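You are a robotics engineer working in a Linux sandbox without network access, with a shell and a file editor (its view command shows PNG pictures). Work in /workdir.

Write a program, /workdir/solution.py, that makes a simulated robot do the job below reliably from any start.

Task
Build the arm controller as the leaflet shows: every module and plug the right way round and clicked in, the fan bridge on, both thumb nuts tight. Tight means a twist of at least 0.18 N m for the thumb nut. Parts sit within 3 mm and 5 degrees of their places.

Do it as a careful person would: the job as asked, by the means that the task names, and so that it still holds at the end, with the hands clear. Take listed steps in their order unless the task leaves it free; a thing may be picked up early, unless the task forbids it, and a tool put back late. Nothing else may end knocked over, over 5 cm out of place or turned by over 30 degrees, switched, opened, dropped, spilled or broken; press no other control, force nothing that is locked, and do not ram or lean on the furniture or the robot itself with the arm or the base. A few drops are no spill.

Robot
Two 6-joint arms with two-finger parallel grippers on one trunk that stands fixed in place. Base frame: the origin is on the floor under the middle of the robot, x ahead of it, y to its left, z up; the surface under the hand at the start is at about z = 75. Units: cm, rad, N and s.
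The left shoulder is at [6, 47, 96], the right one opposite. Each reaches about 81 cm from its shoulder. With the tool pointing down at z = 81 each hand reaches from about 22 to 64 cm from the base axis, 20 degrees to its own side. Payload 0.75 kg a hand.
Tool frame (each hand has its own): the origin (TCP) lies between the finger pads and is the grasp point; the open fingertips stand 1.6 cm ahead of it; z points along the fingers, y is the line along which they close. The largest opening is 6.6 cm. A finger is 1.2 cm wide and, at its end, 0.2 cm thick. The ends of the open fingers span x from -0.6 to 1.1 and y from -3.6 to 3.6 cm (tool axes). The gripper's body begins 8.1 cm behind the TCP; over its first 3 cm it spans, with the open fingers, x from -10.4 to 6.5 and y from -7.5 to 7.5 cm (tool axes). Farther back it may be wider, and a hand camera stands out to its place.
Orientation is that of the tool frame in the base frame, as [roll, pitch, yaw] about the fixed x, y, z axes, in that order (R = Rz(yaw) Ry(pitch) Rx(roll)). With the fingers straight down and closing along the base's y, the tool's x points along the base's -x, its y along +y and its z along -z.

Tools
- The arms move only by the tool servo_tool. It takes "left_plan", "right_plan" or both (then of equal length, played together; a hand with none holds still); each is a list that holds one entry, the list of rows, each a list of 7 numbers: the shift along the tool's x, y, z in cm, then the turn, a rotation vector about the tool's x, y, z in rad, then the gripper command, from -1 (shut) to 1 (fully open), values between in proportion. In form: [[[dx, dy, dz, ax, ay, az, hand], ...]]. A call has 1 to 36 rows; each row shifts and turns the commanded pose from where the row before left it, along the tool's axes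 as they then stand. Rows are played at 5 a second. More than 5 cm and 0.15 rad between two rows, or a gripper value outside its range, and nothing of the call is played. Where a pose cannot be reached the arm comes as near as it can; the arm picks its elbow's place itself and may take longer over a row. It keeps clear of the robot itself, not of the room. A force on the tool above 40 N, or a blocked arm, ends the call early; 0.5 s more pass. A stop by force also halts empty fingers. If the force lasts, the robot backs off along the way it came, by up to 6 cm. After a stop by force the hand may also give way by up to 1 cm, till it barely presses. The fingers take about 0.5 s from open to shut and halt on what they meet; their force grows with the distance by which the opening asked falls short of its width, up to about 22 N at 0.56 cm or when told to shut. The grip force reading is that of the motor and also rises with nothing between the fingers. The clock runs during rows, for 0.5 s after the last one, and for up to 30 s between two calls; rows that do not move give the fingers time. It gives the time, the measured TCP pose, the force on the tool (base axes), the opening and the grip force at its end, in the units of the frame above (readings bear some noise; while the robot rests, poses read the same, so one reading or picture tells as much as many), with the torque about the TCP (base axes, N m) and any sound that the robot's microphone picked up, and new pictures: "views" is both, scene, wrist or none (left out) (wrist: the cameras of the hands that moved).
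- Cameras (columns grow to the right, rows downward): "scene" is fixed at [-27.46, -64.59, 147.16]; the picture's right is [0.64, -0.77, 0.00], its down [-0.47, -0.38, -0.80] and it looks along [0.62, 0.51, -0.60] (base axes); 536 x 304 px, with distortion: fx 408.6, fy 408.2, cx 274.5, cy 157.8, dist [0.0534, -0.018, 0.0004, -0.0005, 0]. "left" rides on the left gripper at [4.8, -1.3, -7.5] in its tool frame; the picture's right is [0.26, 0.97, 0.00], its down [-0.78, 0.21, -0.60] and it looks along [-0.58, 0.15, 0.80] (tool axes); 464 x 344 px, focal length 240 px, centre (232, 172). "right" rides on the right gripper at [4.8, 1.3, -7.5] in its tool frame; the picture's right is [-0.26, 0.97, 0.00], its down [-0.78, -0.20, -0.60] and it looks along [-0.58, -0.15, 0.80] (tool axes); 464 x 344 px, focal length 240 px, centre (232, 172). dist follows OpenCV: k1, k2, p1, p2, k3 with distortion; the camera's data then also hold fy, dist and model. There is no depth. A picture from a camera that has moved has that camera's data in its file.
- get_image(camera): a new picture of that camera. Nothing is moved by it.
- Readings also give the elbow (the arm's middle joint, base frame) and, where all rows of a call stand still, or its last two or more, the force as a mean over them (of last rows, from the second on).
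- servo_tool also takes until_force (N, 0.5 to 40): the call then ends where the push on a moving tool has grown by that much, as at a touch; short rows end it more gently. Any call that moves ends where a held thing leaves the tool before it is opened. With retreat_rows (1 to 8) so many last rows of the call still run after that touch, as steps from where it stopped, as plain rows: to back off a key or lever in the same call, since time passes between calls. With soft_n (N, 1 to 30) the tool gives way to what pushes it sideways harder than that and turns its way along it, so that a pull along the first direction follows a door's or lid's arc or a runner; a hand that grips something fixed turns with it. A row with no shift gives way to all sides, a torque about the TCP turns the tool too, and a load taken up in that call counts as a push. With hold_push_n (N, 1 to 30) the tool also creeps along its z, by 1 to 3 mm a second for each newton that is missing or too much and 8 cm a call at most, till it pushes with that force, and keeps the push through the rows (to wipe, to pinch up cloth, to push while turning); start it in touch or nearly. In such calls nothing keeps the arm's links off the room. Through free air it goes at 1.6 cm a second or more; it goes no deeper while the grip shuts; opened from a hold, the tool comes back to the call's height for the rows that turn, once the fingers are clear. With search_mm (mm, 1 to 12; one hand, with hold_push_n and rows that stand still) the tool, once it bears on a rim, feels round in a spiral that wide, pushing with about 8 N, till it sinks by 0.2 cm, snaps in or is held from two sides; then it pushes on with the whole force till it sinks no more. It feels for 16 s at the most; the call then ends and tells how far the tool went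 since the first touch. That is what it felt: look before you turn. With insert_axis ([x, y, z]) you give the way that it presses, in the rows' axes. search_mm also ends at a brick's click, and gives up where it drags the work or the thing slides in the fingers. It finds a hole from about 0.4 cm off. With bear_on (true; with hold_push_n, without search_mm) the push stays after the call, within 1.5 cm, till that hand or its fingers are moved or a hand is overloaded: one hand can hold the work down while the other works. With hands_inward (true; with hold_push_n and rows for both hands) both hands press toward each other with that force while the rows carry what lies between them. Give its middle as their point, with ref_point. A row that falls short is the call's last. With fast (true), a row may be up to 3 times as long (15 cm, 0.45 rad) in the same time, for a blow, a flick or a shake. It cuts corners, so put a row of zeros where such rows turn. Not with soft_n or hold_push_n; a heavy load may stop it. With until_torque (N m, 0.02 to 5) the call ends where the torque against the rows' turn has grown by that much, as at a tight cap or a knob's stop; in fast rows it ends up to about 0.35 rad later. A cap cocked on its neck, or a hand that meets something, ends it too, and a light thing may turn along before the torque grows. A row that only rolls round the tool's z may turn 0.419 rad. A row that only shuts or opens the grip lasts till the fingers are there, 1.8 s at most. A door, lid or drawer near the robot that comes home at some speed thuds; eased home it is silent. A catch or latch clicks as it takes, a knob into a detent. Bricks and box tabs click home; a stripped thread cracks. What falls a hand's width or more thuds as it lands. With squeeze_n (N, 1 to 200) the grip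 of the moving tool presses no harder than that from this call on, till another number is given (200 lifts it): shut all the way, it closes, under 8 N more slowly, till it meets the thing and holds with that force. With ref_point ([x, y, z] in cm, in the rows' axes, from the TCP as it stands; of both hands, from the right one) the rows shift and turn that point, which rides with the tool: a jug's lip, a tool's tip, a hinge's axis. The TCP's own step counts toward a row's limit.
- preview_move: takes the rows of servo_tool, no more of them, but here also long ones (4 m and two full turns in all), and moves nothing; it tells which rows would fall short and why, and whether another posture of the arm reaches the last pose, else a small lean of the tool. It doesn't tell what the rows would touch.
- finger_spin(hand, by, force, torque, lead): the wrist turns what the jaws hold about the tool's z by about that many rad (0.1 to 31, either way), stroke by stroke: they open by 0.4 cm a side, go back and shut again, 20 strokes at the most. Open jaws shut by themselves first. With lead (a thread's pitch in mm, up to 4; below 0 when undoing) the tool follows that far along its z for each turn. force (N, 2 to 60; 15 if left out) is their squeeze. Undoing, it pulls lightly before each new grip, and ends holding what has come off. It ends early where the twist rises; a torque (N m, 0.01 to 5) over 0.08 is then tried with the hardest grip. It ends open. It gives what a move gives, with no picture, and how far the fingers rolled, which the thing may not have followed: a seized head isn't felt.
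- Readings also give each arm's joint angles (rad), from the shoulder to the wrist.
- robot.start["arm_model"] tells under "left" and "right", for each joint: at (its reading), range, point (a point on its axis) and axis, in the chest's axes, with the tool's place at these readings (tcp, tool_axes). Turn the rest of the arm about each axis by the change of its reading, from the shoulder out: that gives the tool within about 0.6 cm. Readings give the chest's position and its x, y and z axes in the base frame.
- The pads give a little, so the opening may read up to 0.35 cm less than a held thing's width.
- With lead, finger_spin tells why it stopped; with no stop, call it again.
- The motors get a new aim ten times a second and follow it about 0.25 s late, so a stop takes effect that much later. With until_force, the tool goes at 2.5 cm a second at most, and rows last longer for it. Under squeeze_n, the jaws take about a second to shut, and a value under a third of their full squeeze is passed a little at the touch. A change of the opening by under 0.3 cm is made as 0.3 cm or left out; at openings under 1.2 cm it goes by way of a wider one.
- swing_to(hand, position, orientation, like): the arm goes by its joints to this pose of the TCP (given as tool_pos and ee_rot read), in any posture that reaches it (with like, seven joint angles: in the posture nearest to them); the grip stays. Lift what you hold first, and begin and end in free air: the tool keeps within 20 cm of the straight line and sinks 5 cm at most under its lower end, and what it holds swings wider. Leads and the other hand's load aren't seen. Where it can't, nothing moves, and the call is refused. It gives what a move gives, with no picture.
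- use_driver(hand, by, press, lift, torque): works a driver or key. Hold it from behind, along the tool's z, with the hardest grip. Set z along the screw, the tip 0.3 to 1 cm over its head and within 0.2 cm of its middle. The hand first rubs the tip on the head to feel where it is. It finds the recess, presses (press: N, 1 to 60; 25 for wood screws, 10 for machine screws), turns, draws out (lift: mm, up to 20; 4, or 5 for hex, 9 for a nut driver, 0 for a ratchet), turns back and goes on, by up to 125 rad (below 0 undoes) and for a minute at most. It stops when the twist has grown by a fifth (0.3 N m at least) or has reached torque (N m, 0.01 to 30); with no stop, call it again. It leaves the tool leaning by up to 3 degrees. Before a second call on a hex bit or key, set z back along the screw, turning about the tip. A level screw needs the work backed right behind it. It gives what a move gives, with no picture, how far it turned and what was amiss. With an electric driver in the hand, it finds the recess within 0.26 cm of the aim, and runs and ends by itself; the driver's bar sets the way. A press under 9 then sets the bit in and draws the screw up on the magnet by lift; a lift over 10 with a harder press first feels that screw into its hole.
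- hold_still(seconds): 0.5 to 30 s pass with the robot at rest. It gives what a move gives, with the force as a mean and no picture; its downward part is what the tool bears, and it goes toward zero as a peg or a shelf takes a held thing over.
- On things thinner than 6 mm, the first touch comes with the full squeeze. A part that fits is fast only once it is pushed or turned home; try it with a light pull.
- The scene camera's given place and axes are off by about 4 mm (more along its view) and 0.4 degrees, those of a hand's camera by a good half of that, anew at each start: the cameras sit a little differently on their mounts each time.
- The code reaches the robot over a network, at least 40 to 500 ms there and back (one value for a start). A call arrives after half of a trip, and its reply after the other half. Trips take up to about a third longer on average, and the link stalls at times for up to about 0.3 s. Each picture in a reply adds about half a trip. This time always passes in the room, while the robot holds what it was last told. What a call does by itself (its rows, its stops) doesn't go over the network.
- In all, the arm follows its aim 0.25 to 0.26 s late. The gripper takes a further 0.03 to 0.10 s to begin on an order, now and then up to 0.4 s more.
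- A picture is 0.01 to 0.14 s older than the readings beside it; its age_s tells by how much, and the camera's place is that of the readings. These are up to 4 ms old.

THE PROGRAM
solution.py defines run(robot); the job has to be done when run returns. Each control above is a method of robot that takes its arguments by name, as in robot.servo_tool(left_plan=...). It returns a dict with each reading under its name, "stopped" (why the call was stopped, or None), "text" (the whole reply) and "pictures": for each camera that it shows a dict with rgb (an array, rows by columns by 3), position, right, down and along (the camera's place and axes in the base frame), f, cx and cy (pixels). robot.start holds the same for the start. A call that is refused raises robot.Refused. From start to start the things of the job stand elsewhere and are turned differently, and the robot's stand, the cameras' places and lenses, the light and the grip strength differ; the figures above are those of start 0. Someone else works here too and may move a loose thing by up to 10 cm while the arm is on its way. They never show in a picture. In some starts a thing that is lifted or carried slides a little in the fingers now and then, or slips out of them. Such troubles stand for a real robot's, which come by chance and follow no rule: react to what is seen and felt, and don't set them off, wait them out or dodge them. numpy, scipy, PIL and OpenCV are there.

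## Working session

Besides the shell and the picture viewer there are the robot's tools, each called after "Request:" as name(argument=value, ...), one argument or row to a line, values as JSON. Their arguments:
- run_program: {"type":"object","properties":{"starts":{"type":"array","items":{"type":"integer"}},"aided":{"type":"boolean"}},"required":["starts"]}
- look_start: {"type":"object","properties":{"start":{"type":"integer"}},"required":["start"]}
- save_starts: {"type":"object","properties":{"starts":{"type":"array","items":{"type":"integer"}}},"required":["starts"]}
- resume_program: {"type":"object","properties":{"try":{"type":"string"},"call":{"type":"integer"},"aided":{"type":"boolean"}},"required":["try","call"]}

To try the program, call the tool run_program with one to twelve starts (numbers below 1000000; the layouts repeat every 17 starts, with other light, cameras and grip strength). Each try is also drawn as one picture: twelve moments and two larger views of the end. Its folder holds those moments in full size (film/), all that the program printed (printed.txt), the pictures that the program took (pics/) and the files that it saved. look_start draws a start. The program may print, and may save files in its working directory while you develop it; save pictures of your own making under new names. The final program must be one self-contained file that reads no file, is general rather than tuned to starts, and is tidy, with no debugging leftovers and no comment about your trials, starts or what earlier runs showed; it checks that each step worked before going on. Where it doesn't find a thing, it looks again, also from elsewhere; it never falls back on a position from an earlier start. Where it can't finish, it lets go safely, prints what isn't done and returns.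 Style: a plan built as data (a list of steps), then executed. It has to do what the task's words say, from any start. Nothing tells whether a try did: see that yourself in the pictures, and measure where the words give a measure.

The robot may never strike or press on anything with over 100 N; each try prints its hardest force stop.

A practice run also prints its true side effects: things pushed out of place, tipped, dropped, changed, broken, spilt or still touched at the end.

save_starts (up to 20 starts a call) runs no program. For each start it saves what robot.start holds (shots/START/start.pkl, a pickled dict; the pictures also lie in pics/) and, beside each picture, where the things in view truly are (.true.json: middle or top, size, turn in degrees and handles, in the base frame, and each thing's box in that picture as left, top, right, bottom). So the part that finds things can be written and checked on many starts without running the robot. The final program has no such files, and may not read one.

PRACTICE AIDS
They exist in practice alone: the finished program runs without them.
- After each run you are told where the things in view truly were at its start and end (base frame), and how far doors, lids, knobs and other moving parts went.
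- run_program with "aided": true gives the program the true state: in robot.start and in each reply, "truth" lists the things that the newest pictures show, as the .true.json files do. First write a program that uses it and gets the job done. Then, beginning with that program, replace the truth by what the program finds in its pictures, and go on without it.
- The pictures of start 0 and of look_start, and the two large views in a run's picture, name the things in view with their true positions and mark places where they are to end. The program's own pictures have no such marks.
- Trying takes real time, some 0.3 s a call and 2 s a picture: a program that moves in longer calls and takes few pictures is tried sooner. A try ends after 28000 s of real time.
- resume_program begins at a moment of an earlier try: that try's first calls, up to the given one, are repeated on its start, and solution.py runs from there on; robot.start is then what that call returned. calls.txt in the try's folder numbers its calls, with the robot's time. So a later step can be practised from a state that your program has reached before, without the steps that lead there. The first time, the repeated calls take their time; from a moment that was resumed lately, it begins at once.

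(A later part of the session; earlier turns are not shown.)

```bash
cd /workdir; ls; wc -l src/*; cat src/a_geom.py src/b_shape.py src/c_models.py
```

```text
P.json
__pycache__
build.py
bundle.log
bundle.py
d_vision_old.py
data.py
dev.py
drops.py
ed.py
fake.py
fing.npy
fing.py
head0.py
hooks.py
kin0.py
lg.sh
lib.py
m.py
models_dev.py
mont.py
nutset.pkl
nutset.py
old
ov.py
pics
poses.pkl
runs
scene_dev.py
shots
solution.py
src
start0
t1.py
t10.py
t11.py
t12.py
t2.py
t3.py
t4.py
t5.py
t6.py
t7.py
t8.py
t9.py
up.py
v
x1.py
x2.py
   80 src/a_geom.py
   66 src/b_shape.py
  148 src/c_models.py
  287 src/d_vision.py
   58 src/e_kin.py
  267 src/f_arm.py
  431 src/g_bench.py
  144 src/h_grasp.py
  274 src/i_steps.py
   67 src/j_plan.py
 1822 total
from collections import namedtuple

import cv2
import numpy as np
from scipy import sparse
from scipy.linalg import block_diag
from scipy.spatial.transform import Rotation


# ---------------------------------------------------------------- poses (4 x 4, cm)

def frame(position=(0, 0, 0), axes=None):
    pose = np.eye(4)
    pose[:3, 3] = position
    if axes is not None:
        pose[:3, :3] = axes
    return pose


def turn(x=0.0, y=0.0, z=0.0):
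    """Pose of a pure turn, given as a rotation vector."""
    return frame(axes=Rotation.from_rotvec([x, y, z]).as_matrix())


def shift(x=0.0, y=0.0, z=0.0):
    return frame((x, y, z))


def inverse(pose):
    return frame(-pose[:3, :3].T @ pose[:3, 3], pose[:3, :3].T)


def apply(pose, points):
    return np.asarray(points, float) @ pose[:3, :3].T + pose[:3, 3]


def to_vector(pose):
    return np.r_[pose[:3, 3], Rotation.from_matrix(pose[:3, :3]).as_rotvec()]


def from_vector(vector):
    return frame(vector[:3], Rotation.from_rotvec(vector[3:]).as_matrix())


def heading(pose):
    return float(np.arctan2(pose[1, 0] - pose[0, 1], pose[0, 0] + pose[1, 1]))


def slant(pose):
    """The angle between a pose's z and the plumb line."""
    return float(np.arccos(np.clip(pose[2, 2], -1, 1)))


def levelled(pose):
    """The upright pose at the same place whose x lies under the most level of this pose's axes."""
    x, y = pose[:2, np.argmin(np.abs(pose[2, :3]))]
    return shift(*pose[:3, 3]) @ turn(z=np.arctan2(y, x))


def lattice(low, high, spacing):
    """Points that fill a box, its corners among them."""
    lines = [np.linspace(a, b, int(np.ceil((b - a) / spacing)) + 1) for a, b in zip(low, high)]
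    return np.stack(np.meshgrid(*lines), -1).reshape(-1, len(lines))


def wrap(angle):
    return (angle + np.pi) % (2 * np.pi) - np.pi


def norm(vector):
    return float(np.linalg.norm(vector))


def unit(vector):
    return np.asarray(vector, float) / norm(vector)


def spreads(*values):
    return np.diag(np.square(values))


# ---------------------------------------------------------------- solids

def prism(colour, ring, z0, z1):
    ring = np.asarray(ring, float)
    return colour, np.c_[ring, np.full(len(ring), z0)], np.c_[ring, np.full(len(ring), z1)]


def box(colour, x, y, size_x, size_y, z0, z1, bevel=0.0):
    a, b = size_x / 2, size_y / 2
    half = [(a, b - bevel), (a - bevel, b), (bevel - a, b), (-a, b - bevel)] if bevel else [(a, b), (-a, b)]
    return prism(colour, np.r_[half, -np.array(half)] + (x, y), z0, z1)


def cylinder(colour, x, y, radius, z0, z1, sides=16, phase=0.0):
    angles = phase + np.arange(sides) * 2 * np.pi / sides
    return prism(colour, np.c_[x + radius * np.cos(angles), y + radius * np.sin(angles)], z0, z1)


def walls(colour, x, y, size_x, size_y, thickness, z0, z1):
    """Four walls round an opening of the given size."""
    t = thickness
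    return ([box(colour, x + s * (size_x + t) / 2, y, t, size_y + 2 * t, z0, z1) for s in (-1, 1)]
            + [box(colour, x, y + s * (size_y + t) / 2, size_x, t, z0, z1) for s in (-1, 1)])


class Shape:
    """Convex solids. Faces with one colour and one facing share a shade; colour None is not compared.

    Sheen is the colour that a polished thing takes on where it faces sideways.
    """

    def __init__(self, solids, sheen=None):
        points, self.faces, normals, self.shade_of, shades = [], [], [], [], {}
        for colour, low, high in solids:
            n, first = len(low), len(points)
            points += [*low, *high]
            rings = [n + np.arange(n), np.arange(n)[::-1]]
            if norm(high - low) > 0.05:
                rings += [np.array([i, (i + 1) % n, n + (i + 1) % n, n + i]) for i in range(n)]
            for ring in rings:
                corners = np.array([points[first + i] for i in ring])
                normal = np.cross(corners, np.roll(corners, -1, 0)).sum(0)
                normal /= norm(normal)
                level = abs(normal[2]) > 0.7
                facing = 'level' if level else round(np.arctan2(normal[1], normal[0]) * 4 / np.pi + 0.01) % 8
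                self.faces.append(first + ring)
                normals.append(normal)
                self.shade_of.append(shades.setdefault((colour, facing), len(shades)) if colour else -1)
        self.points, self.normals = np.array(points), np.array(normals)
        self.boxes = np.array([(np.vstack(rings).min(0), np.vstack(rings).max(0)) for _, *rings in solids])
        self.low, self.high = self.points.min(0), self.points.max(0)
        self.middle, self.radius = (self.low + self.high) / 2, norm(self.high - self.low) / 2
        self.anchors = np.array([ring[0] for ring in self.faces])
        self.colours = np.array([colour for colour, _ in shades]).reshape(-1, 3)
        self.side_colours = np.minimum(self.colours, sheen) if sheen else 0.7 * self.colours
        self.facings = self.normals[[self.shade_of.index(i) for i in range(len(shades))]]
        self.waist = max(self.boxes, key=lambda box: np.prod((box[1] - box[0])[:2])).mean(0)

    def shades(self, pose):
        """The usual shades under light from above."""
        return self.side_colours + (self.colours - self.side_colours) * np.abs(self.facings @ pose[2, :3])[:, None]

    def resting(self, pose):
        """This pose shifted so that the middle is over the origin and the lowest point at its height."""
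        return shift(*-apply(pose, self.middle)[:2], -apply(pose, self.points)[:, 2].min()) @ pose


# ---------------------------------------------------------------- the kit
# Each thing's origin is the middle of its underside; its axes are the board's once it is in place:
# x from the drivers toward the processor, y toward the BASE socket.

BLACK, DARK, STEEL = (22, 22, 25), (48, 48, 52), (175, 175, 178)
TRAY_BLUE, BOARD_GREEN = (90, 145, 178), (42, 100, 68)
PCB_TOP, SOCKET_TOP, POST_TOP, STUD_TOP = 1.72, 2.14, 4.66, 6.0
PCB_SIZE, TRAY_SIZE = np.array([11.04, 17.36]), np.array([20.9, 49.9])
TABLE, TRAY_FLOOR = 75.0, 0.4

SOCKETS = {                                       # middle and size of the opening
    'processor': (2.625, 3.62, 2.14, 4.97),
    'regulator': (2.63, -2.21, 1.96, 3.15),
    'relay': (3.64, -6.61, 1.35, 1.72),
    'BASE': (-2.50, 5.435, 1.94, 1.555),
    'LIFT': (-2.50, 1.715, 1.94, 1.555),
    'GRIP': (-2.50, -2.00, 1.94, 1.555),
    'inner terminal': (-0.80, -5.62, 1.14, 2.05),
    'outer terminal': (-4.30, -6.21, 1.14, 2.05),
}
STUDS = {'first stud': (0.83, 7.835), 'second stud': (0.83, -7.835)}


def board_shape():
    solids = [box((85, 85, 95), 0, 0, 12, 18.4, 0.2, 1.12, 0.15), box(BOARD_GREEN, 0, 0, *PCB_SIZE, PCB_TOP - 0.16, PCB_TOP)]
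    solids += [cylinder(STEEL, x, y, 0.24, PCB_TOP, PCB_TOP + 0.005, 12) for x in (-5.09, 5.09) for y in (-8.12, 8.12)]
    for socket in SOCKETS.values():
        solids += walls(DARK, *socket, 0.135, PCB_TOP, SOCKET_TOP)
    for i, (x, y) in enumerate(STUDS.values()):
        solids += [cylinder((45, 70 + i, 20), x, y, 0.57, PCB_TOP, POST_TOP, 6, np.pi / 6),
                   cylinder((150, 125 + i, 35), x, y, 0.57, POST_TOP, POST_TOP + 0.005, 6, np.pi / 6),
                   cylinder((150, 150 + i, 150), x, y, 0.27, POST_TOP, STUD_TOP, 12)]
    lettering = [(4.8, 3.75, 7.3), (-4.45, 5.6, 2.3), (-4.45, 1.8, 2.3), (-4.45, -1.95, 2.3)]
    return Shape(solids + [box(None, x, y, 0.6, length, PCB_TOP, PCB_TOP + 0.003) for x, y, length in lettering])


def tray_shape():
    inner = TRAY_SIZE - 0.64
    return Shape([box(TRAY_BLUE, 0, 0, *inner, TRAY_FLOOR - 0.01, TRAY_FLOOR), box((165, 162, 165), 0, 0, 70, 100, -0.01, 0)]
                 + walls((80, 135, 170), 0, 0, *inner, 0.32, 0, 0.98))


def processor_shape():
    return Shape([box(DARK, 0, 0, 1.9, 4.7, 0, 0.8), box((90, 45, 125), 0, 0, 2.42, 5.19, 0.8, 0.94),
                  box(STEEL, 0, -0.19, 1.98, 2.38, 0.94, 1.88), box((176, 176, 178), 0, -2.085, 0.86, 0.73, 0.94, 1.28),
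                  box(DARK, 0.3, 1.8, 0.76, 0.76, 0.94, 1.13), box((180, 175, 170), -0.7, 1.9, 0.35, 0.49, 0.94, 1.2)])


def regulator_shape():
    return Shape([box(DARK, 0, 0, 1.7, 2.9, 0, 0.8), box((35, 55, 130), 0, 0, 2.23, 3.4, 0.8, 0.92),
                  box((65, 65, 70), 0, 0.7, 1.29, 1.31, 0.92, 1.82, 0.12)]
                 + [cylinder(STEEL, x, -0.895, 0.4, 0.92, 1.9) for x in (-0.495, 0.495)])


def relay_shape():
    return Shape([box(DARK, 0, 0, 1.08, 1.45, 0, 0.75), box((225, 135, 40), 0, 0, 1.57, 1.965, 0.75, 2.35)])


def driver_shape(colour):
    fin, bed = tuple(0.95 * np.array(colour)), tuple(0.5 * np.array(colour))
    return Shape([box(DARK, 0, 0, 1.65, 1.35, 0, 0.8), box(colour, 0, 0, 2.2, 1.81, 0.8, 0.94),
                  box(bed, 0.305, 0, 1.385, 1.38, 0.94, 1.23), box(DARK, -0.73, 0.4, 0.29, 0.375, 0.94, 1.13),
                  cylinder(STEEL, -0.75, -0.4, 0.21, 0.94, 1.15, 12)]
                 + [box(fin, 0.305, 0.313 * i, 1.385, 0.128, 1.23, 2.2) for i in range(-2, 3)])


def plug_shape():
    poles = (-0.75, -0.25, 0.25, 0.75)
    return Shape([box((35, 120, 65), 0, 0, 0.9, 1.75, 0, 0.76), box((60, 165, 95), 0, 0, 1.36, 2.16, 0.76, 2.2)]
                 + [cylinder(STEEL, 0.21, y, 0.185, 2.2, 2.205, 12) for y in poles]
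                 + [box(BLACK, -0.68, y, 0.02, 0.295, 1.09, 1.51) for y in poles])


def bridge_shape():
    return Shape([box((30, 135, 215), 0, 0, 4.4, 18.0, 0, 0.36), box(DARK, 0, 0, 3.97, 3.94, 0.36, 1.56, 0.2),
                  cylinder((30, 30, 36), 0, 0, 1.865, 1.56, 1.562, 24), cylinder((70, 70, 76), 0, 0, 0.71, 1.56, 1.564)]
                 + [cylinder((35, 75, 110), 0, y, 0.37, 0.36, 0.365) for y in (-7.84, 7.84)])


def nut_shape():
    top = [((175, 138, 45), 1.305), ((145, 105, 22), 1.245), ((175, 138, 46), 0.385), (BLACK, 0.335)]
    underside = [((110, 80, 20), 0.75), ((165, 130, 40), 0.69), (BLACK, 0.335)]
    return Shape([cylinder((165, 130, 45), 0, 0, 1.305, 0.42, 1.35, 32), cylinder((160, 125, 30), 0, 0, 0.75, 0.01, 0.42)]
                 + [cylinder(colour, 0, 0, radius, 1.35, 1.353 + 0.003 * i, 32) for i, (colour, radius) in enumerate(top)]
                 + [cylinder(colour, 0, 0, radius, 0.006 - 0.003 * i, 0.01) for i, (colour, radius) in enumerate(underside)],
                 sheen=(65, 90, 55))


# A grip is the fingertips' place on the part, the heading of the line across the jaws and the part's width there.
# Symmetry tells how often a part looks the same in a full turn; 0 is round.
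Kind = namedtuple('Kind', 'name count symmetry shape grips')
DRIVER_GRIPS = [((0.3, 0, 1.2), 0, 1.4)]
KIT = [
    Kind('processor', 1, 1, processor_shape(), [((0, -0.19, 1.15), 90, 2.0)]),
    Kind('regulator', 1, 1, regulator_shape(), [((0, 0.55, 1.15), 90, 1.4)]),
    Kind('relay', 1, 2, relay_shape(), [((0, 0, 1.2), 0, 2.0), ((0, 0, 1.2), 90, 1.6)]),
    Kind('red driver', 1, 1, driver_shape((160, 35, 35)), DRIVER_GRIPS),
    Kind('yellow driver', 1, 1, driver_shape((185, 150, 35)), DRIVER_GRIPS),
    Kind('white driver', 1, 1, driver_shape((175, 175, 180)), DRIVER_GRIPS),
    Kind('terminal plug', 2, 1, plug_shape(), [((0, 0, 1.2), 0, 2.2), ((0, 0, 1.2), 90, 1.4)]),
    Kind('fan bridge', 1, 2, bridge_shape(), [((0, 0, 0.7), 0, 4.0), ((0, 0, 0.7), 90, 4.0)]),
    Kind('thumb nut', 2, 0, nut_shape(), [((0, 0, 0.45), angle, 2.6) for angle in (0, 45, 90, 135)]),
]


def postures(kind):
    """For each face that a part can lie on, the upright one first, its poses at enough headings."""
    faces = [turn(), turn(x=np.pi), turn(y=np.pi / 2), turn(x=np.pi / 2), turn(y=-np.pi / 2), turn(x=-np.pi / 2)]
    steps = 4 * int(np.ceil(1.75 * kind.shape.radius))
    for i, face in enumerate(faces[:(3, 6, 4)[kind.symmetry]]):
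        count = steps if i > 1 else steps // kind.symmetry if kind.symmetry else 1
        if np.ptp(apply(face, kind.shape.points)[:, 2]) < 4:
            yield [kind.shape.resting(turn(z=2 * np.pi * step / steps) @ face) for step in range(count)]


def finger_shape(side):
    """A finger and its carrier in the tool's axes, with the jaws shut."""
    def section(z, x0, x1, y0, y1):
        return np.array([(x1, y1, z), (x0, y1, z), (x0, y0, z), (x1, y0, z)])

    carrier = np.array([(1.9, -3.8), (2.45, -4.2), (2.75, -4.8), (2.7, -5.4), (2.2, -6.0), (2.1, -8.1), (-1.5, -8.1), (-1.5, -3.8)])
    solids = [(section(-6.0, -2.8, 2.32, 0.7, 3.55), section(1.5, -0.13, 0.82, 0, 0.3)),
              (np.insert(carrier, 1, 3.6, 1), np.insert(carrier, 1, 0.6, 1))]
    return Shape([(None, (a * [1, side, 1])[::side], (b * [1, side, 1])[::side]) for a, b in solids])


BARE_FLOOR = Shape([box(TRAY_BLUE, 0, 0, 100, 100, -0.01, 0)])
FINGERS = {side: finger_shape(side) for side in (-1, 1)}
FINGERTIP = np.array([0.35, 0.0, 1.5])
PALM_POINTS = np.vstack([lattice((-10.4, -7.5, -7.8), (6.5, 7.5, -7.8), 1.5), cylinder(None, 0, 0, 4.5, -20, -20, 8)[1]])
FINGER_EDGES = np.array([[(0.58, 0, 1.496), (0.06, 0, 1.506)],
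                         [(-0.258, 0.035, 1.148), (-1.576, 0.392, -2.549)],
                         [(0.865, 0.407, 1.253), (1.362, 1.468, -1.2)]])


def finger_points(finger):
    shank = np.linspace(finger.points[4:8], finger.points[:4], 20)
    return np.vstack([*shank, *(shank + np.roll(shank, 1, 1)) / 2, finger.points[8:]])


FINGER_POINTS = {side: finger_points(finger) for side, finger in FINGERS.items()}


def open_fingers(opening):
    """Points on the outside of both fingers, in the tool's axes."""
    return np.vstack([points + (0, side * opening / 2, 0) for side, points in FINGER_POINTS.items()])
```

```bash
cd /workdir; cat src/d_vision.py src/e_kin.py
```

```text
# ---------------------------------------------------------------- vision: draw the models, compare, correct

SOFTNESS, COARSE = 0.65, 1.2                      # blur in pixels: of a lens, and for coarse searches
Body = namedtuple('Body', 'shape pose')
Fit = namedtuple('Fit', 'motion doubt agreement')


def blur(image, sigma):
    return cv2.GaussianBlur(image, (0, 0), sigma, borderType=cv2.BORDER_REPLICATE)


def grow(mask, radius):
    return cv2.dilate(mask.astype(np.uint8), np.ones((2 * radius + 1,) * 2, np.uint8)) > 0


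def sample(image, pixels):
    pixels = np.ascontiguousarray(pixels[:, None], np.float32)
    return cv2.remap(image, pixels, None, cv2.INTER_CUBIC, borderMode=cv2.BORDER_REPLICATE)[:, 0]


def edge_band(image, sigma):
    return blur(image, sigma) - blur(image, 2 * sigma + 1.5)


def contrast(image):
    root = np.sqrt(image + 8)
    return blur(root, COARSE) - blur(root, 4 * COARSE)


class View:
    """A picture of a hand camera with the pose that the camera is believed to have had."""

    def __init__(self, picture, pose):
        self.image = picture['rgb'].astype(np.float32)
        self.focal, self.centre = picture['f'], np.array([picture['cx'], picture['cy']]) - 0.5
        self.size = np.array(self.image.shape[1::-1])
        self.pose, self.contrast = pose, contrast(self.image)

    def project(self, points):
        local = apply(inverse(self.pose), points)
        return self.focal * local[..., :2] / np.maximum(local[..., 2:], 0.5) + self.centre

    def flow(self, origin, motion, points):
        """How the pixels of points, given in the axes of origin, change with the six parts of a motion there."""
        here, *near = (self.project(apply(origin @ from_vector(motion + step), points)) for step in 1e-4 * np.eye(7, 6, -1))
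        return (np.stack(near, -1) - here[..., None]) * 1e4

    def rays(self, pixels):
        flat = (np.asarray(pixels, float) - self.centre) / self.focal
        return np.concatenate([flat, np.ones_like(flat[..., :1])], -1) @ self.pose[:3, :3].T

    def on_plane(self, pixels, height):
        rays = self.rays(pixels)
        return self.pose[:3, 3] + rays * (height - self.pose[2, 3]) / np.minimum(rays[..., 2:], -1e-3)

    def window(self, bodies, margin):
        """The part of the picture round these bodies, as (low corner, high corner); None if out of sight."""
        pixels = np.vstack([self.project(apply(body.pose, body.shape.points)) for body in bodies])
        low = np.maximum(pixels.min(0) - margin, 0).astype(int)
        high = np.minimum(pixels.max(0) + margin, self.size).astype(int)
        return (low, high) if (high - low).min() > margin + 4 else None

    def crop(self, window):
        (u0, v0), (u1, v1) = window
        return self.image[v0:v1, u0:u1]


class Drawing:
    """The bodies as a view would show them in a window, finer than its pixels."""

    def __init__(self, view, bodies, window, fine=2):
        low, high = window
        self.window, self.fine = window, fine
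        self.width, self.height = high - low
        xs, ys = (((np.arange(n * fine) + 0.5) / fine - 0.5 + low[i] - view.centre[i]).astype(np.float32)
                  / np.float32(view.focal) for i, n in enumerate(high - low))
        near = np.zeros((len(ys), len(xs)), np.float32)
        label = np.zeros(near.shape, np.int16)
        shades, self.owners = [np.zeros((1, 3))], [None]
        to_camera = inverse(view.pose)
        for body in bodies:
            if self._draw(body.shape, to_camera @ body.pose, len(self.owners), xs, ys, near, label):
                shades.append(body.shape.shades(body.pose))
                self.owners += [body] * len(shades[-1])
        self.shades = np.vstack(shades).astype(np.float32)
        count = self.width * self.height
        cells = label.reshape(self.height, fine, self.width, fine).transpose(0, 2, 1, 3).reshape(count, -1)
        self.cover = sparse.csr_matrix((np.full(cells.size, fine ** -2, np.float32), cells.ravel(),
                                        np.arange(count + 1) * fine ** 2), shape=(count, len(self.shades)))
        self.known = (cells.min(1) > 0).reshape(self.height, self.width)
        self.label, self.near = label[fine // 2::fine, fine // 2::fine], near[fine // 2::fine, fine // 2::fine]

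    @staticmethod
    def _draw(shape, pose, first, xs, ys, near, label):
        points = apply(pose, shape.points)
        flat = points[:, :2] / np.maximum(points[:, 2:], 1e-3)
        columns, rows = np.searchsorted(xs, flat[:, 0]), np.searchsorted(ys, flat[:, 1])
        if columns.min() == columns.max() or rows.min() == rows.max():
            return False
        normals = shape.normals @ pose[:3, :3].T
        offsets = (normals * points[shape.anchors]).sum(1)
        for face in np.flatnonzero(offsets < -1e-3):
            ring = shape.faces[face]
            c0, c1, r0, r1 = columns[ring].min(), columns[ring].max(), rows[ring].min(), rows[ring].max()
            if c0 == c1 or r0 == r1:
                continue
            x, y = xs[c0:c1], ys[r0:r1, None]
            p, q = points[ring].T, points[np.roll(ring, 1)].T
            a, b, c = p[1] * q[2] - p[2] * q[1], p[2] * q[0] - p[0] * q[2], p[0] * q[1] - p[1] * q[0]
            limits = (-(b * y + c) / np.where(a == 0, 1e-12, a)).astype(np.float32)
            inside = ((x >= limits[:, a >= 0].max(1, keepdims=True, initial=-9))
                      & (x <= limits[:, a < 0].min(1, keepdims=True, initial=9)))
            slope = (normals[face] / offsets[face]).astype(np.float32)
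            nearness = slope[0] * x + (slope[1] * y + slope[2])
            inside &= nearness > near[r0:r1, c0:c1]
            np.copyto(near[r0:r1, c0:c1], nearness, where=inside)
            label[r0:r1, c0:c1][inside] = first + shape.shade_of[face] if shape.shade_of[face] >= 0 else 0
        return True

    def mask(self, bodies):
        return np.array([any(owner is body for body in bodies) for owner in self.owners])[self.label]

    def paint(self, shades):
        return (self.cover @ shades).reshape(self.height, self.width, 3)

    def best_shades(self, image, softness, stiffness):
        """The shades that best explain the image, held near the usual ones by stiffness."""
        usable = (~grow(~self.known, 2)).astype(np.float32)[..., None]
        areas = (self.cover.T @ usable.ravel())[:, None]
        gain = ((image * usable).sum((0, 1)) + 1) / ((self.paint(self.shades) * usable).sum((0, 1)) + 1)
        usual = self.shades * np.clip(gain, 0.5, 1.8).astype(np.float32)
        shades = usual.copy()
        for _ in range(8):
            rest = blur((image - blur(self.paint(shades), softness)) * usable, softness)
            shades += 1.4 * (self.cover.T @ rest.reshape(-1, 3) + stiffness * (usual - shades)) / (areas + stiffness)
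        return shades


def align(view, others, movers, origin, doubt, total, scales):
    """Move the movers as one rigid thing, beginning with the motion total, till their drawing lies on the picture.

    The motion is counted along and about the axes of origin; doubt is the covariance expected of those six.
    The fit holds the motion, the covariance that is left and how well the edges agree (0 to 1).
    """
    spread = np.linalg.cholesky(doubt + 1e-12 * np.eye(6))
    for scale in scales:
        motion = origin @ from_vector(total) @ inverse(origin)
        moved = [Body(body.shape, motion @ body.pose) for body in movers]
        window = view.window(moved, int(6 + 4 * scale))
        if window is None:
            return Fit(np.eye(4), doubt, 0.0)
        drawing = Drawing(view, others + moved, window, 2 if scale > 1 or np.prod(window[1] - window[0]) > 30000 else 3)
        image = view.crop(window)
        model = blur(drawing.paint(drawing.best_shades(image, SOFTNESS, 6.0 * scale ** 3)), SOFTNESS)
        hidden = grow(~drawing.known, 2)
        model[hidden] = image[hidden]
        seen, wanted = edge_band(image, scale), edge_band(model, scale)
        slopes = np.stack([cv2.Scharr(wanted, -1, 1, 0), cv2.Scharr(wanted, -1, 0, 1)], -1) / 32
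        strength = blur((slopes ** 2).sum((2, 3)), scale + 0.5)
        kernel = np.ones((2 * int(1.5 + scale) + 1,) * 2, np.uint8)
        own = drawing.mask(moved)
        own_near = cv2.dilate(drawing.near * own, kernel)
        chosen = ((own_near > cv2.dilate(drawing.near * ~own, kernel)) & ~grow(hidden, int(scale))
                  & (strength > (1.5 / scale) ** 2))
        chosen[:2], chosen[-2:], chosen[:, :2], chosen[:, -2:] = False, False, False, False
        rows, columns = np.nonzero(chosen)
        if len(rows) < 40:
            return Fit(np.eye(4), doubt, 0.0)
        stride = len(rows) // 12000 + 1
        rows, columns = rows[::stride], columns[::stride]
        pixels = np.c_[columns, rows] + window[0]
        points = view.pose[:3, 3] + view.rays(pixels) / own_near[rows, columns, None]
        points = apply(inverse(motion @ origin), points)
        flow = view.flow(origin, total, points) @ spread
        noise = np.sqrt((1.5 / scale) ** 2 + (0.35 * scale) ** 2 * strength[rows, columns])[:, None]
        jacobian = (slopes[rows, columns] @ flow / noise[..., None]).reshape(-1, 6)
        wanted = wanted[rows, columns] / noise
        for _ in range(8):
            found = sample(seen, view.project(apply(origin @ from_vector(total), points)) - window[0]) / noise
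            errors = found - wanted
            weights = np.repeat(1 / (1 + (errors ** 2).sum(1) / 3), 3) * stride / (250 * scale)
            covariance = np.linalg.inv(jacobian.T @ (jacobian * weights[:, None]) + np.eye(6))
            total = total - spread @ covariance @ (jacobian.T @ (weights * errors.ravel()) + np.linalg.solve(spread, total))
    found = np.clip(found, -4, 4)
    return Fit(origin @ from_vector(total) @ inverse(origin), spread @ covariance @ spread.T,
               float((found * wanted).sum() / (norm(found) * norm(wanted) + 1e-9)))


def matches(view, others, movers, reach, halo=3):
    """How well the movers, drawn in their usual colours, match the picture at each shift up to reach pixels."""
    window = view.window(movers, halo + 3)
    drawing = window and Drawing(view, others + movers, window, 1)
    mask = window and (grow(drawing.mask(movers), halo) & ~grow(~drawing.known, 2)).astype(np.float32)
    if not window or mask.sum() < 60:
        return np.zeros((2 * reach + 1,) * 2)
    known = drawing.known.astype(np.float32)[..., None]
    model = drawing.paint(drawing.shades)
    model = contrast(np.where(known > 0, model, blur(model * known, 3) / (blur(known, 3)[..., None] + 1e-3))) * mask[..., None]
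    area = cv2.copyMakeBorder(view.contrast, *[reach] * 4, cv2.BORDER_CONSTANT)
    area = area[window[0][1]:window[1][1] + 2 * reach, window[0][0]:window[1][0] + 2 * reach]
    energy = np.maximum(cv2.matchTemplate((area ** 2).sum(2), mask, cv2.TM_CCORR), 0)
    return cv2.matchTemplate(area, model, cv2.TM_CCORR) / np.sqrt((energy + 0.02 * mask.sum()) * (model ** 2).sum() + 1e-6)


def search(view, others, movers, origin, doubt):
    """The likeliest motion among those that only shift the movers in the picture, and how well they then match."""
    window = view.window(movers, 0)
    if window is None:
        return np.zeros(6), 0.0
    middle = view.on_plane(np.mean(window, 0), apply(movers[0].pose, movers[0].shape.middle)[2])
    flow = view.flow(origin, np.zeros(6), apply(inverse(origin), middle))
    scatter = flow @ doubt @ flow.T + np.eye(2)
    reach = int(min(3 * np.sqrt(np.linalg.eigvalsh(scatter)[1]), 90))
    shifts = np.mgrid[-reach:reach + 1, -reach:reach + 1][::-1].reshape(2, -1)
    scores = matches(view, others, movers, reach).ravel()
    best = np.argmax(scores - 0.01 * (shifts * np.linalg.solve(scatter, shifts)).sum(0))
    return doubt @ flow.T @ np.linalg.solve(scatter, shifts[:, best]), float(scores[best])


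def locate(view, others, movers, origin, doubt, scales=(2.0, 1.2, 0.7, 0.7)):
    return align(view, others, movers, origin, doubt, search(view, others, movers, origin, doubt)[0], scales)


def tint(colours):
    """The mean hue of some colours, as a point whose distance from grey is their saturation."""
    red, green, blue = colours.T
    return (np.stack([red - green, (red + green) / 2 - blue]) / (colours.mean(1) + 10)).mean(1)


def appraise(view, others, body):
    """The share of a body that is in plain sight, and how far its tint is from what glare could make of the usual one."""
    window = view.window([body], 2)
    if window is None:
        return 0.0, 0.0
    drawing = Drawing(view, others + [body], window, 1)
    own = drawing.mask([body])
    whole = cv2.contourArea(cv2.convexHull(view.project(apply(body.pose, body.shape.points)).astype(np.float32)))
    inner = ~grow(~own, 1)
    if inner.sum() < 10:
        return 0.0, 0.0
    seen, usual = tint(view.crop(window)[inner]), tint(drawing.paint(drawing.shades)[inner])
    return own.sum() / whole, norm(seen - usual * np.clip(seen @ usual / (usual @ usual + 1e-6), 0.35, 1.3))


def odd_spots(view, bodies):
    """The pixels round which the picture differs most from the drawing, the oddest first."""
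    drawing = Drawing(view, bodies, (np.zeros(2, int), view.size), 1)
    model = blur(drawing.paint(drawing.best_shades(view.image, SOFTNESS, 50.0)), SOFTNESS)
    clear = ~grow(~drawing.known, 3)
    gap = (np.sqrt(view.image + 8) - np.sqrt(np.maximum(model, 0) + 8)) * clear[..., None]
    gap -= 0.6 * gap.mean(2, keepdims=True)
    oddness = blur(np.linalg.norm(blur(gap, 1.0), axis=2), 4.0) * clear
    rows, columns = np.nonzero((oddness >= cv2.dilate(oddness, np.ones((15, 15), np.uint8))) & (oddness > 1.5))
    return np.c_[columns, rows][np.argsort(-oddness[rows, columns])]


def camera_offset(views):
    """How far a camera lies from its given place on the hand, by the fingers' outlines in (view, opening) pairs."""
    offset = np.zeros(3)
    greys = [blur(view.image.mean(2), 0.7) for view, _ in views]
    for reach in (22, 16, 10, 6, 3, 2):
        steps = np.arange(-reach, reach + 0.1, 0.25)
        slopes, gaps = [], []
        for (view, opening), grey in zip(views, greys):
            for side in (-1, 1):
                edges = (FINGER_EDGES + (0, opening / 2, 0)) * (1, side, 1) - offset
                inside = view.project(edges.mean((0, 1)))
                for edge, count in zip(edges, (5, 24, 24)):
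                    points = np.linspace(*edge, count)
                    pixels = view.project(points)
                    normal = (pixels[-1] - pixels[0])[::-1] * (-1, 1)
                    normal *= np.sign(normal @ (pixels[0] - inside)) / norm(normal)
                    line = (pixels[:, None] + steps[:, None] * normal).reshape(-1, 2)
                    rise = 4 * np.gradient(sample(grey, line).reshape(count, -1), axis=1)
                    rise *= sample(grey, line - 2 * normal).reshape(count, -1) < 75
                    clear = rise.max(1) > 10
                    gaps.append(steps[rise.argmax(1)][clear])
                    slopes.append(np.stack([(view.project(points - 0.01 * axis) - pixels) @ normal / 0.01
                                            for axis in np.eye(3)], 1)[clear])
        slopes, gaps, change = np.vstack(slopes), np.concatenate(gaps), np.zeros(3)
        for _ in range(10):
            weighted = slopes.T / np.sqrt(1 + ((gaps - slopes @ change) / 0.5) ** 2)
            change = np.linalg.solve(weighted @ slopes + 4 * np.eye(3), weighted @ gaps - 4 * offset)
        offset += change
    return offset


# ---------------------------------------------------------------- arm geometry

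SHOULDER = {'left': np.array([6.0, 47.0, 96.0]), 'right': np.array([6.0, -47.0, 96.0])}
UPPER_ARM, FOREARM, HAND, ELBOW_SET = np.hypot(30.0, 6.0), 30.0, 19.97, np.arctan2(6.0, 30.0)
LOWEST_ANGLES = np.array([-2.9, -1.7, 0.5, -1.5, 0.3, -2.9])
HIGHEST_ANGLES = np.array([2.9, 1.19, 2.8, 1.5, 2.1, 2.9])
PARKING_ANGLES = {'left': (-0.35, 0.1, 1.3, 0, 1.6, 0), 'right': (0.35, 0.1, 1.3, 0, 1.6, 0)}
JOINT_STIFFNESS = np.array([43.0, 265.0, 227.0, 10.0, 37.0, 10.0])         # N m per rad
POINTING_DOWN = turn(y=np.pi)


def about_y(angle):
    c, s = np.cos(angle), np.sin(angle)
    return np.array([[c, 0, s], [0, 1, 0], [-s, 0, c]])


def about_z(angle):
    c, s = np.cos(angle), np.sin(angle)
    return np.array([[c, -s, 0], [s, c, 0], [0, 0, 1]])


def tool_pose(hand, q):
    upper, fore = q[1] + ELBOW_SET, q[1] + q[2]
    wrist = [UPPER_ARM * np.sin(upper) + FOREARM * np.sin(fore), 0, UPPER_ARM * np.cos(upper) + FOREARM * np.cos(fore)]
    axes = about_z(q[0]) @ about_y(fore) @ about_z(q[3]) @ about_y(q[4]) @ about_z(q[5])
    return frame(SHOULDER[hand] + about_z(q[0]) @ wrist + HAND * axes[:, 2], axes)


def joint_angles(hand, pose):
    """The six angles for a tool pose; beyond its reach, the arm is stretched toward it."""
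    x, y, z = pose[:3, 3] - HAND * pose[:3, 2] - SHOULDER[hand]
    cosine = (x * x + y * y + z * z - UPPER_ARM ** 2 - FOREARM ** 2) / (2 * UPPER_ARM * FOREARM)
    bend, waist = np.arccos(np.clip(cosine, -1, 1)), np.arctan2(y, x)
    upper = np.arctan2(np.hypot(x, y), z) - np.arctan2(FOREARM * np.sin(bend), UPPER_ARM + FOREARM * np.cos(bend))
    m = (about_z(waist) @ about_y(upper + bend)).T @ pose[:3, :3]
    return np.array([waist, upper - ELBOW_SET, bend + ELBOW_SET, np.arctan2(m[1, 2], m[0, 2]),
                     np.arccos(np.clip(m[2, 2], -1, 1)), np.arctan2(m[2, 1], -m[2, 0])])


def path(hand, start, goal, stride, straight=True):
    """Poses from start to goal, close enough for rows of servo_tool; the tool turns as the joints lead it."""
    q0, q1 = joint_angles(hand, start), joint_angles(hand, goal)
    count = 1
    while True:
        poses = [tool_pose(hand, q) for q in np.linspace(q0, q1, count + 1)]
        if straight:
            poses = [frame(point, pose[:3, :3]) for point, pose in zip(np.linspace(start[:3, 3], goal[:3, 3], count + 1), poses)]
        rows = rows_along(poses)
        excess = max(np.linalg.norm(rows[:, :3], axis=1).max() / stride, np.linalg.norm(rows[:, 3:], axis=1).max() / 0.14)
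        if excess <= 1:
            return poses
        count = int(count * excess) + 1


def rows_along(poses):
    return np.array([to_vector(inverse(a) @ b) for a, b in zip(poses, poses[1:])])
```

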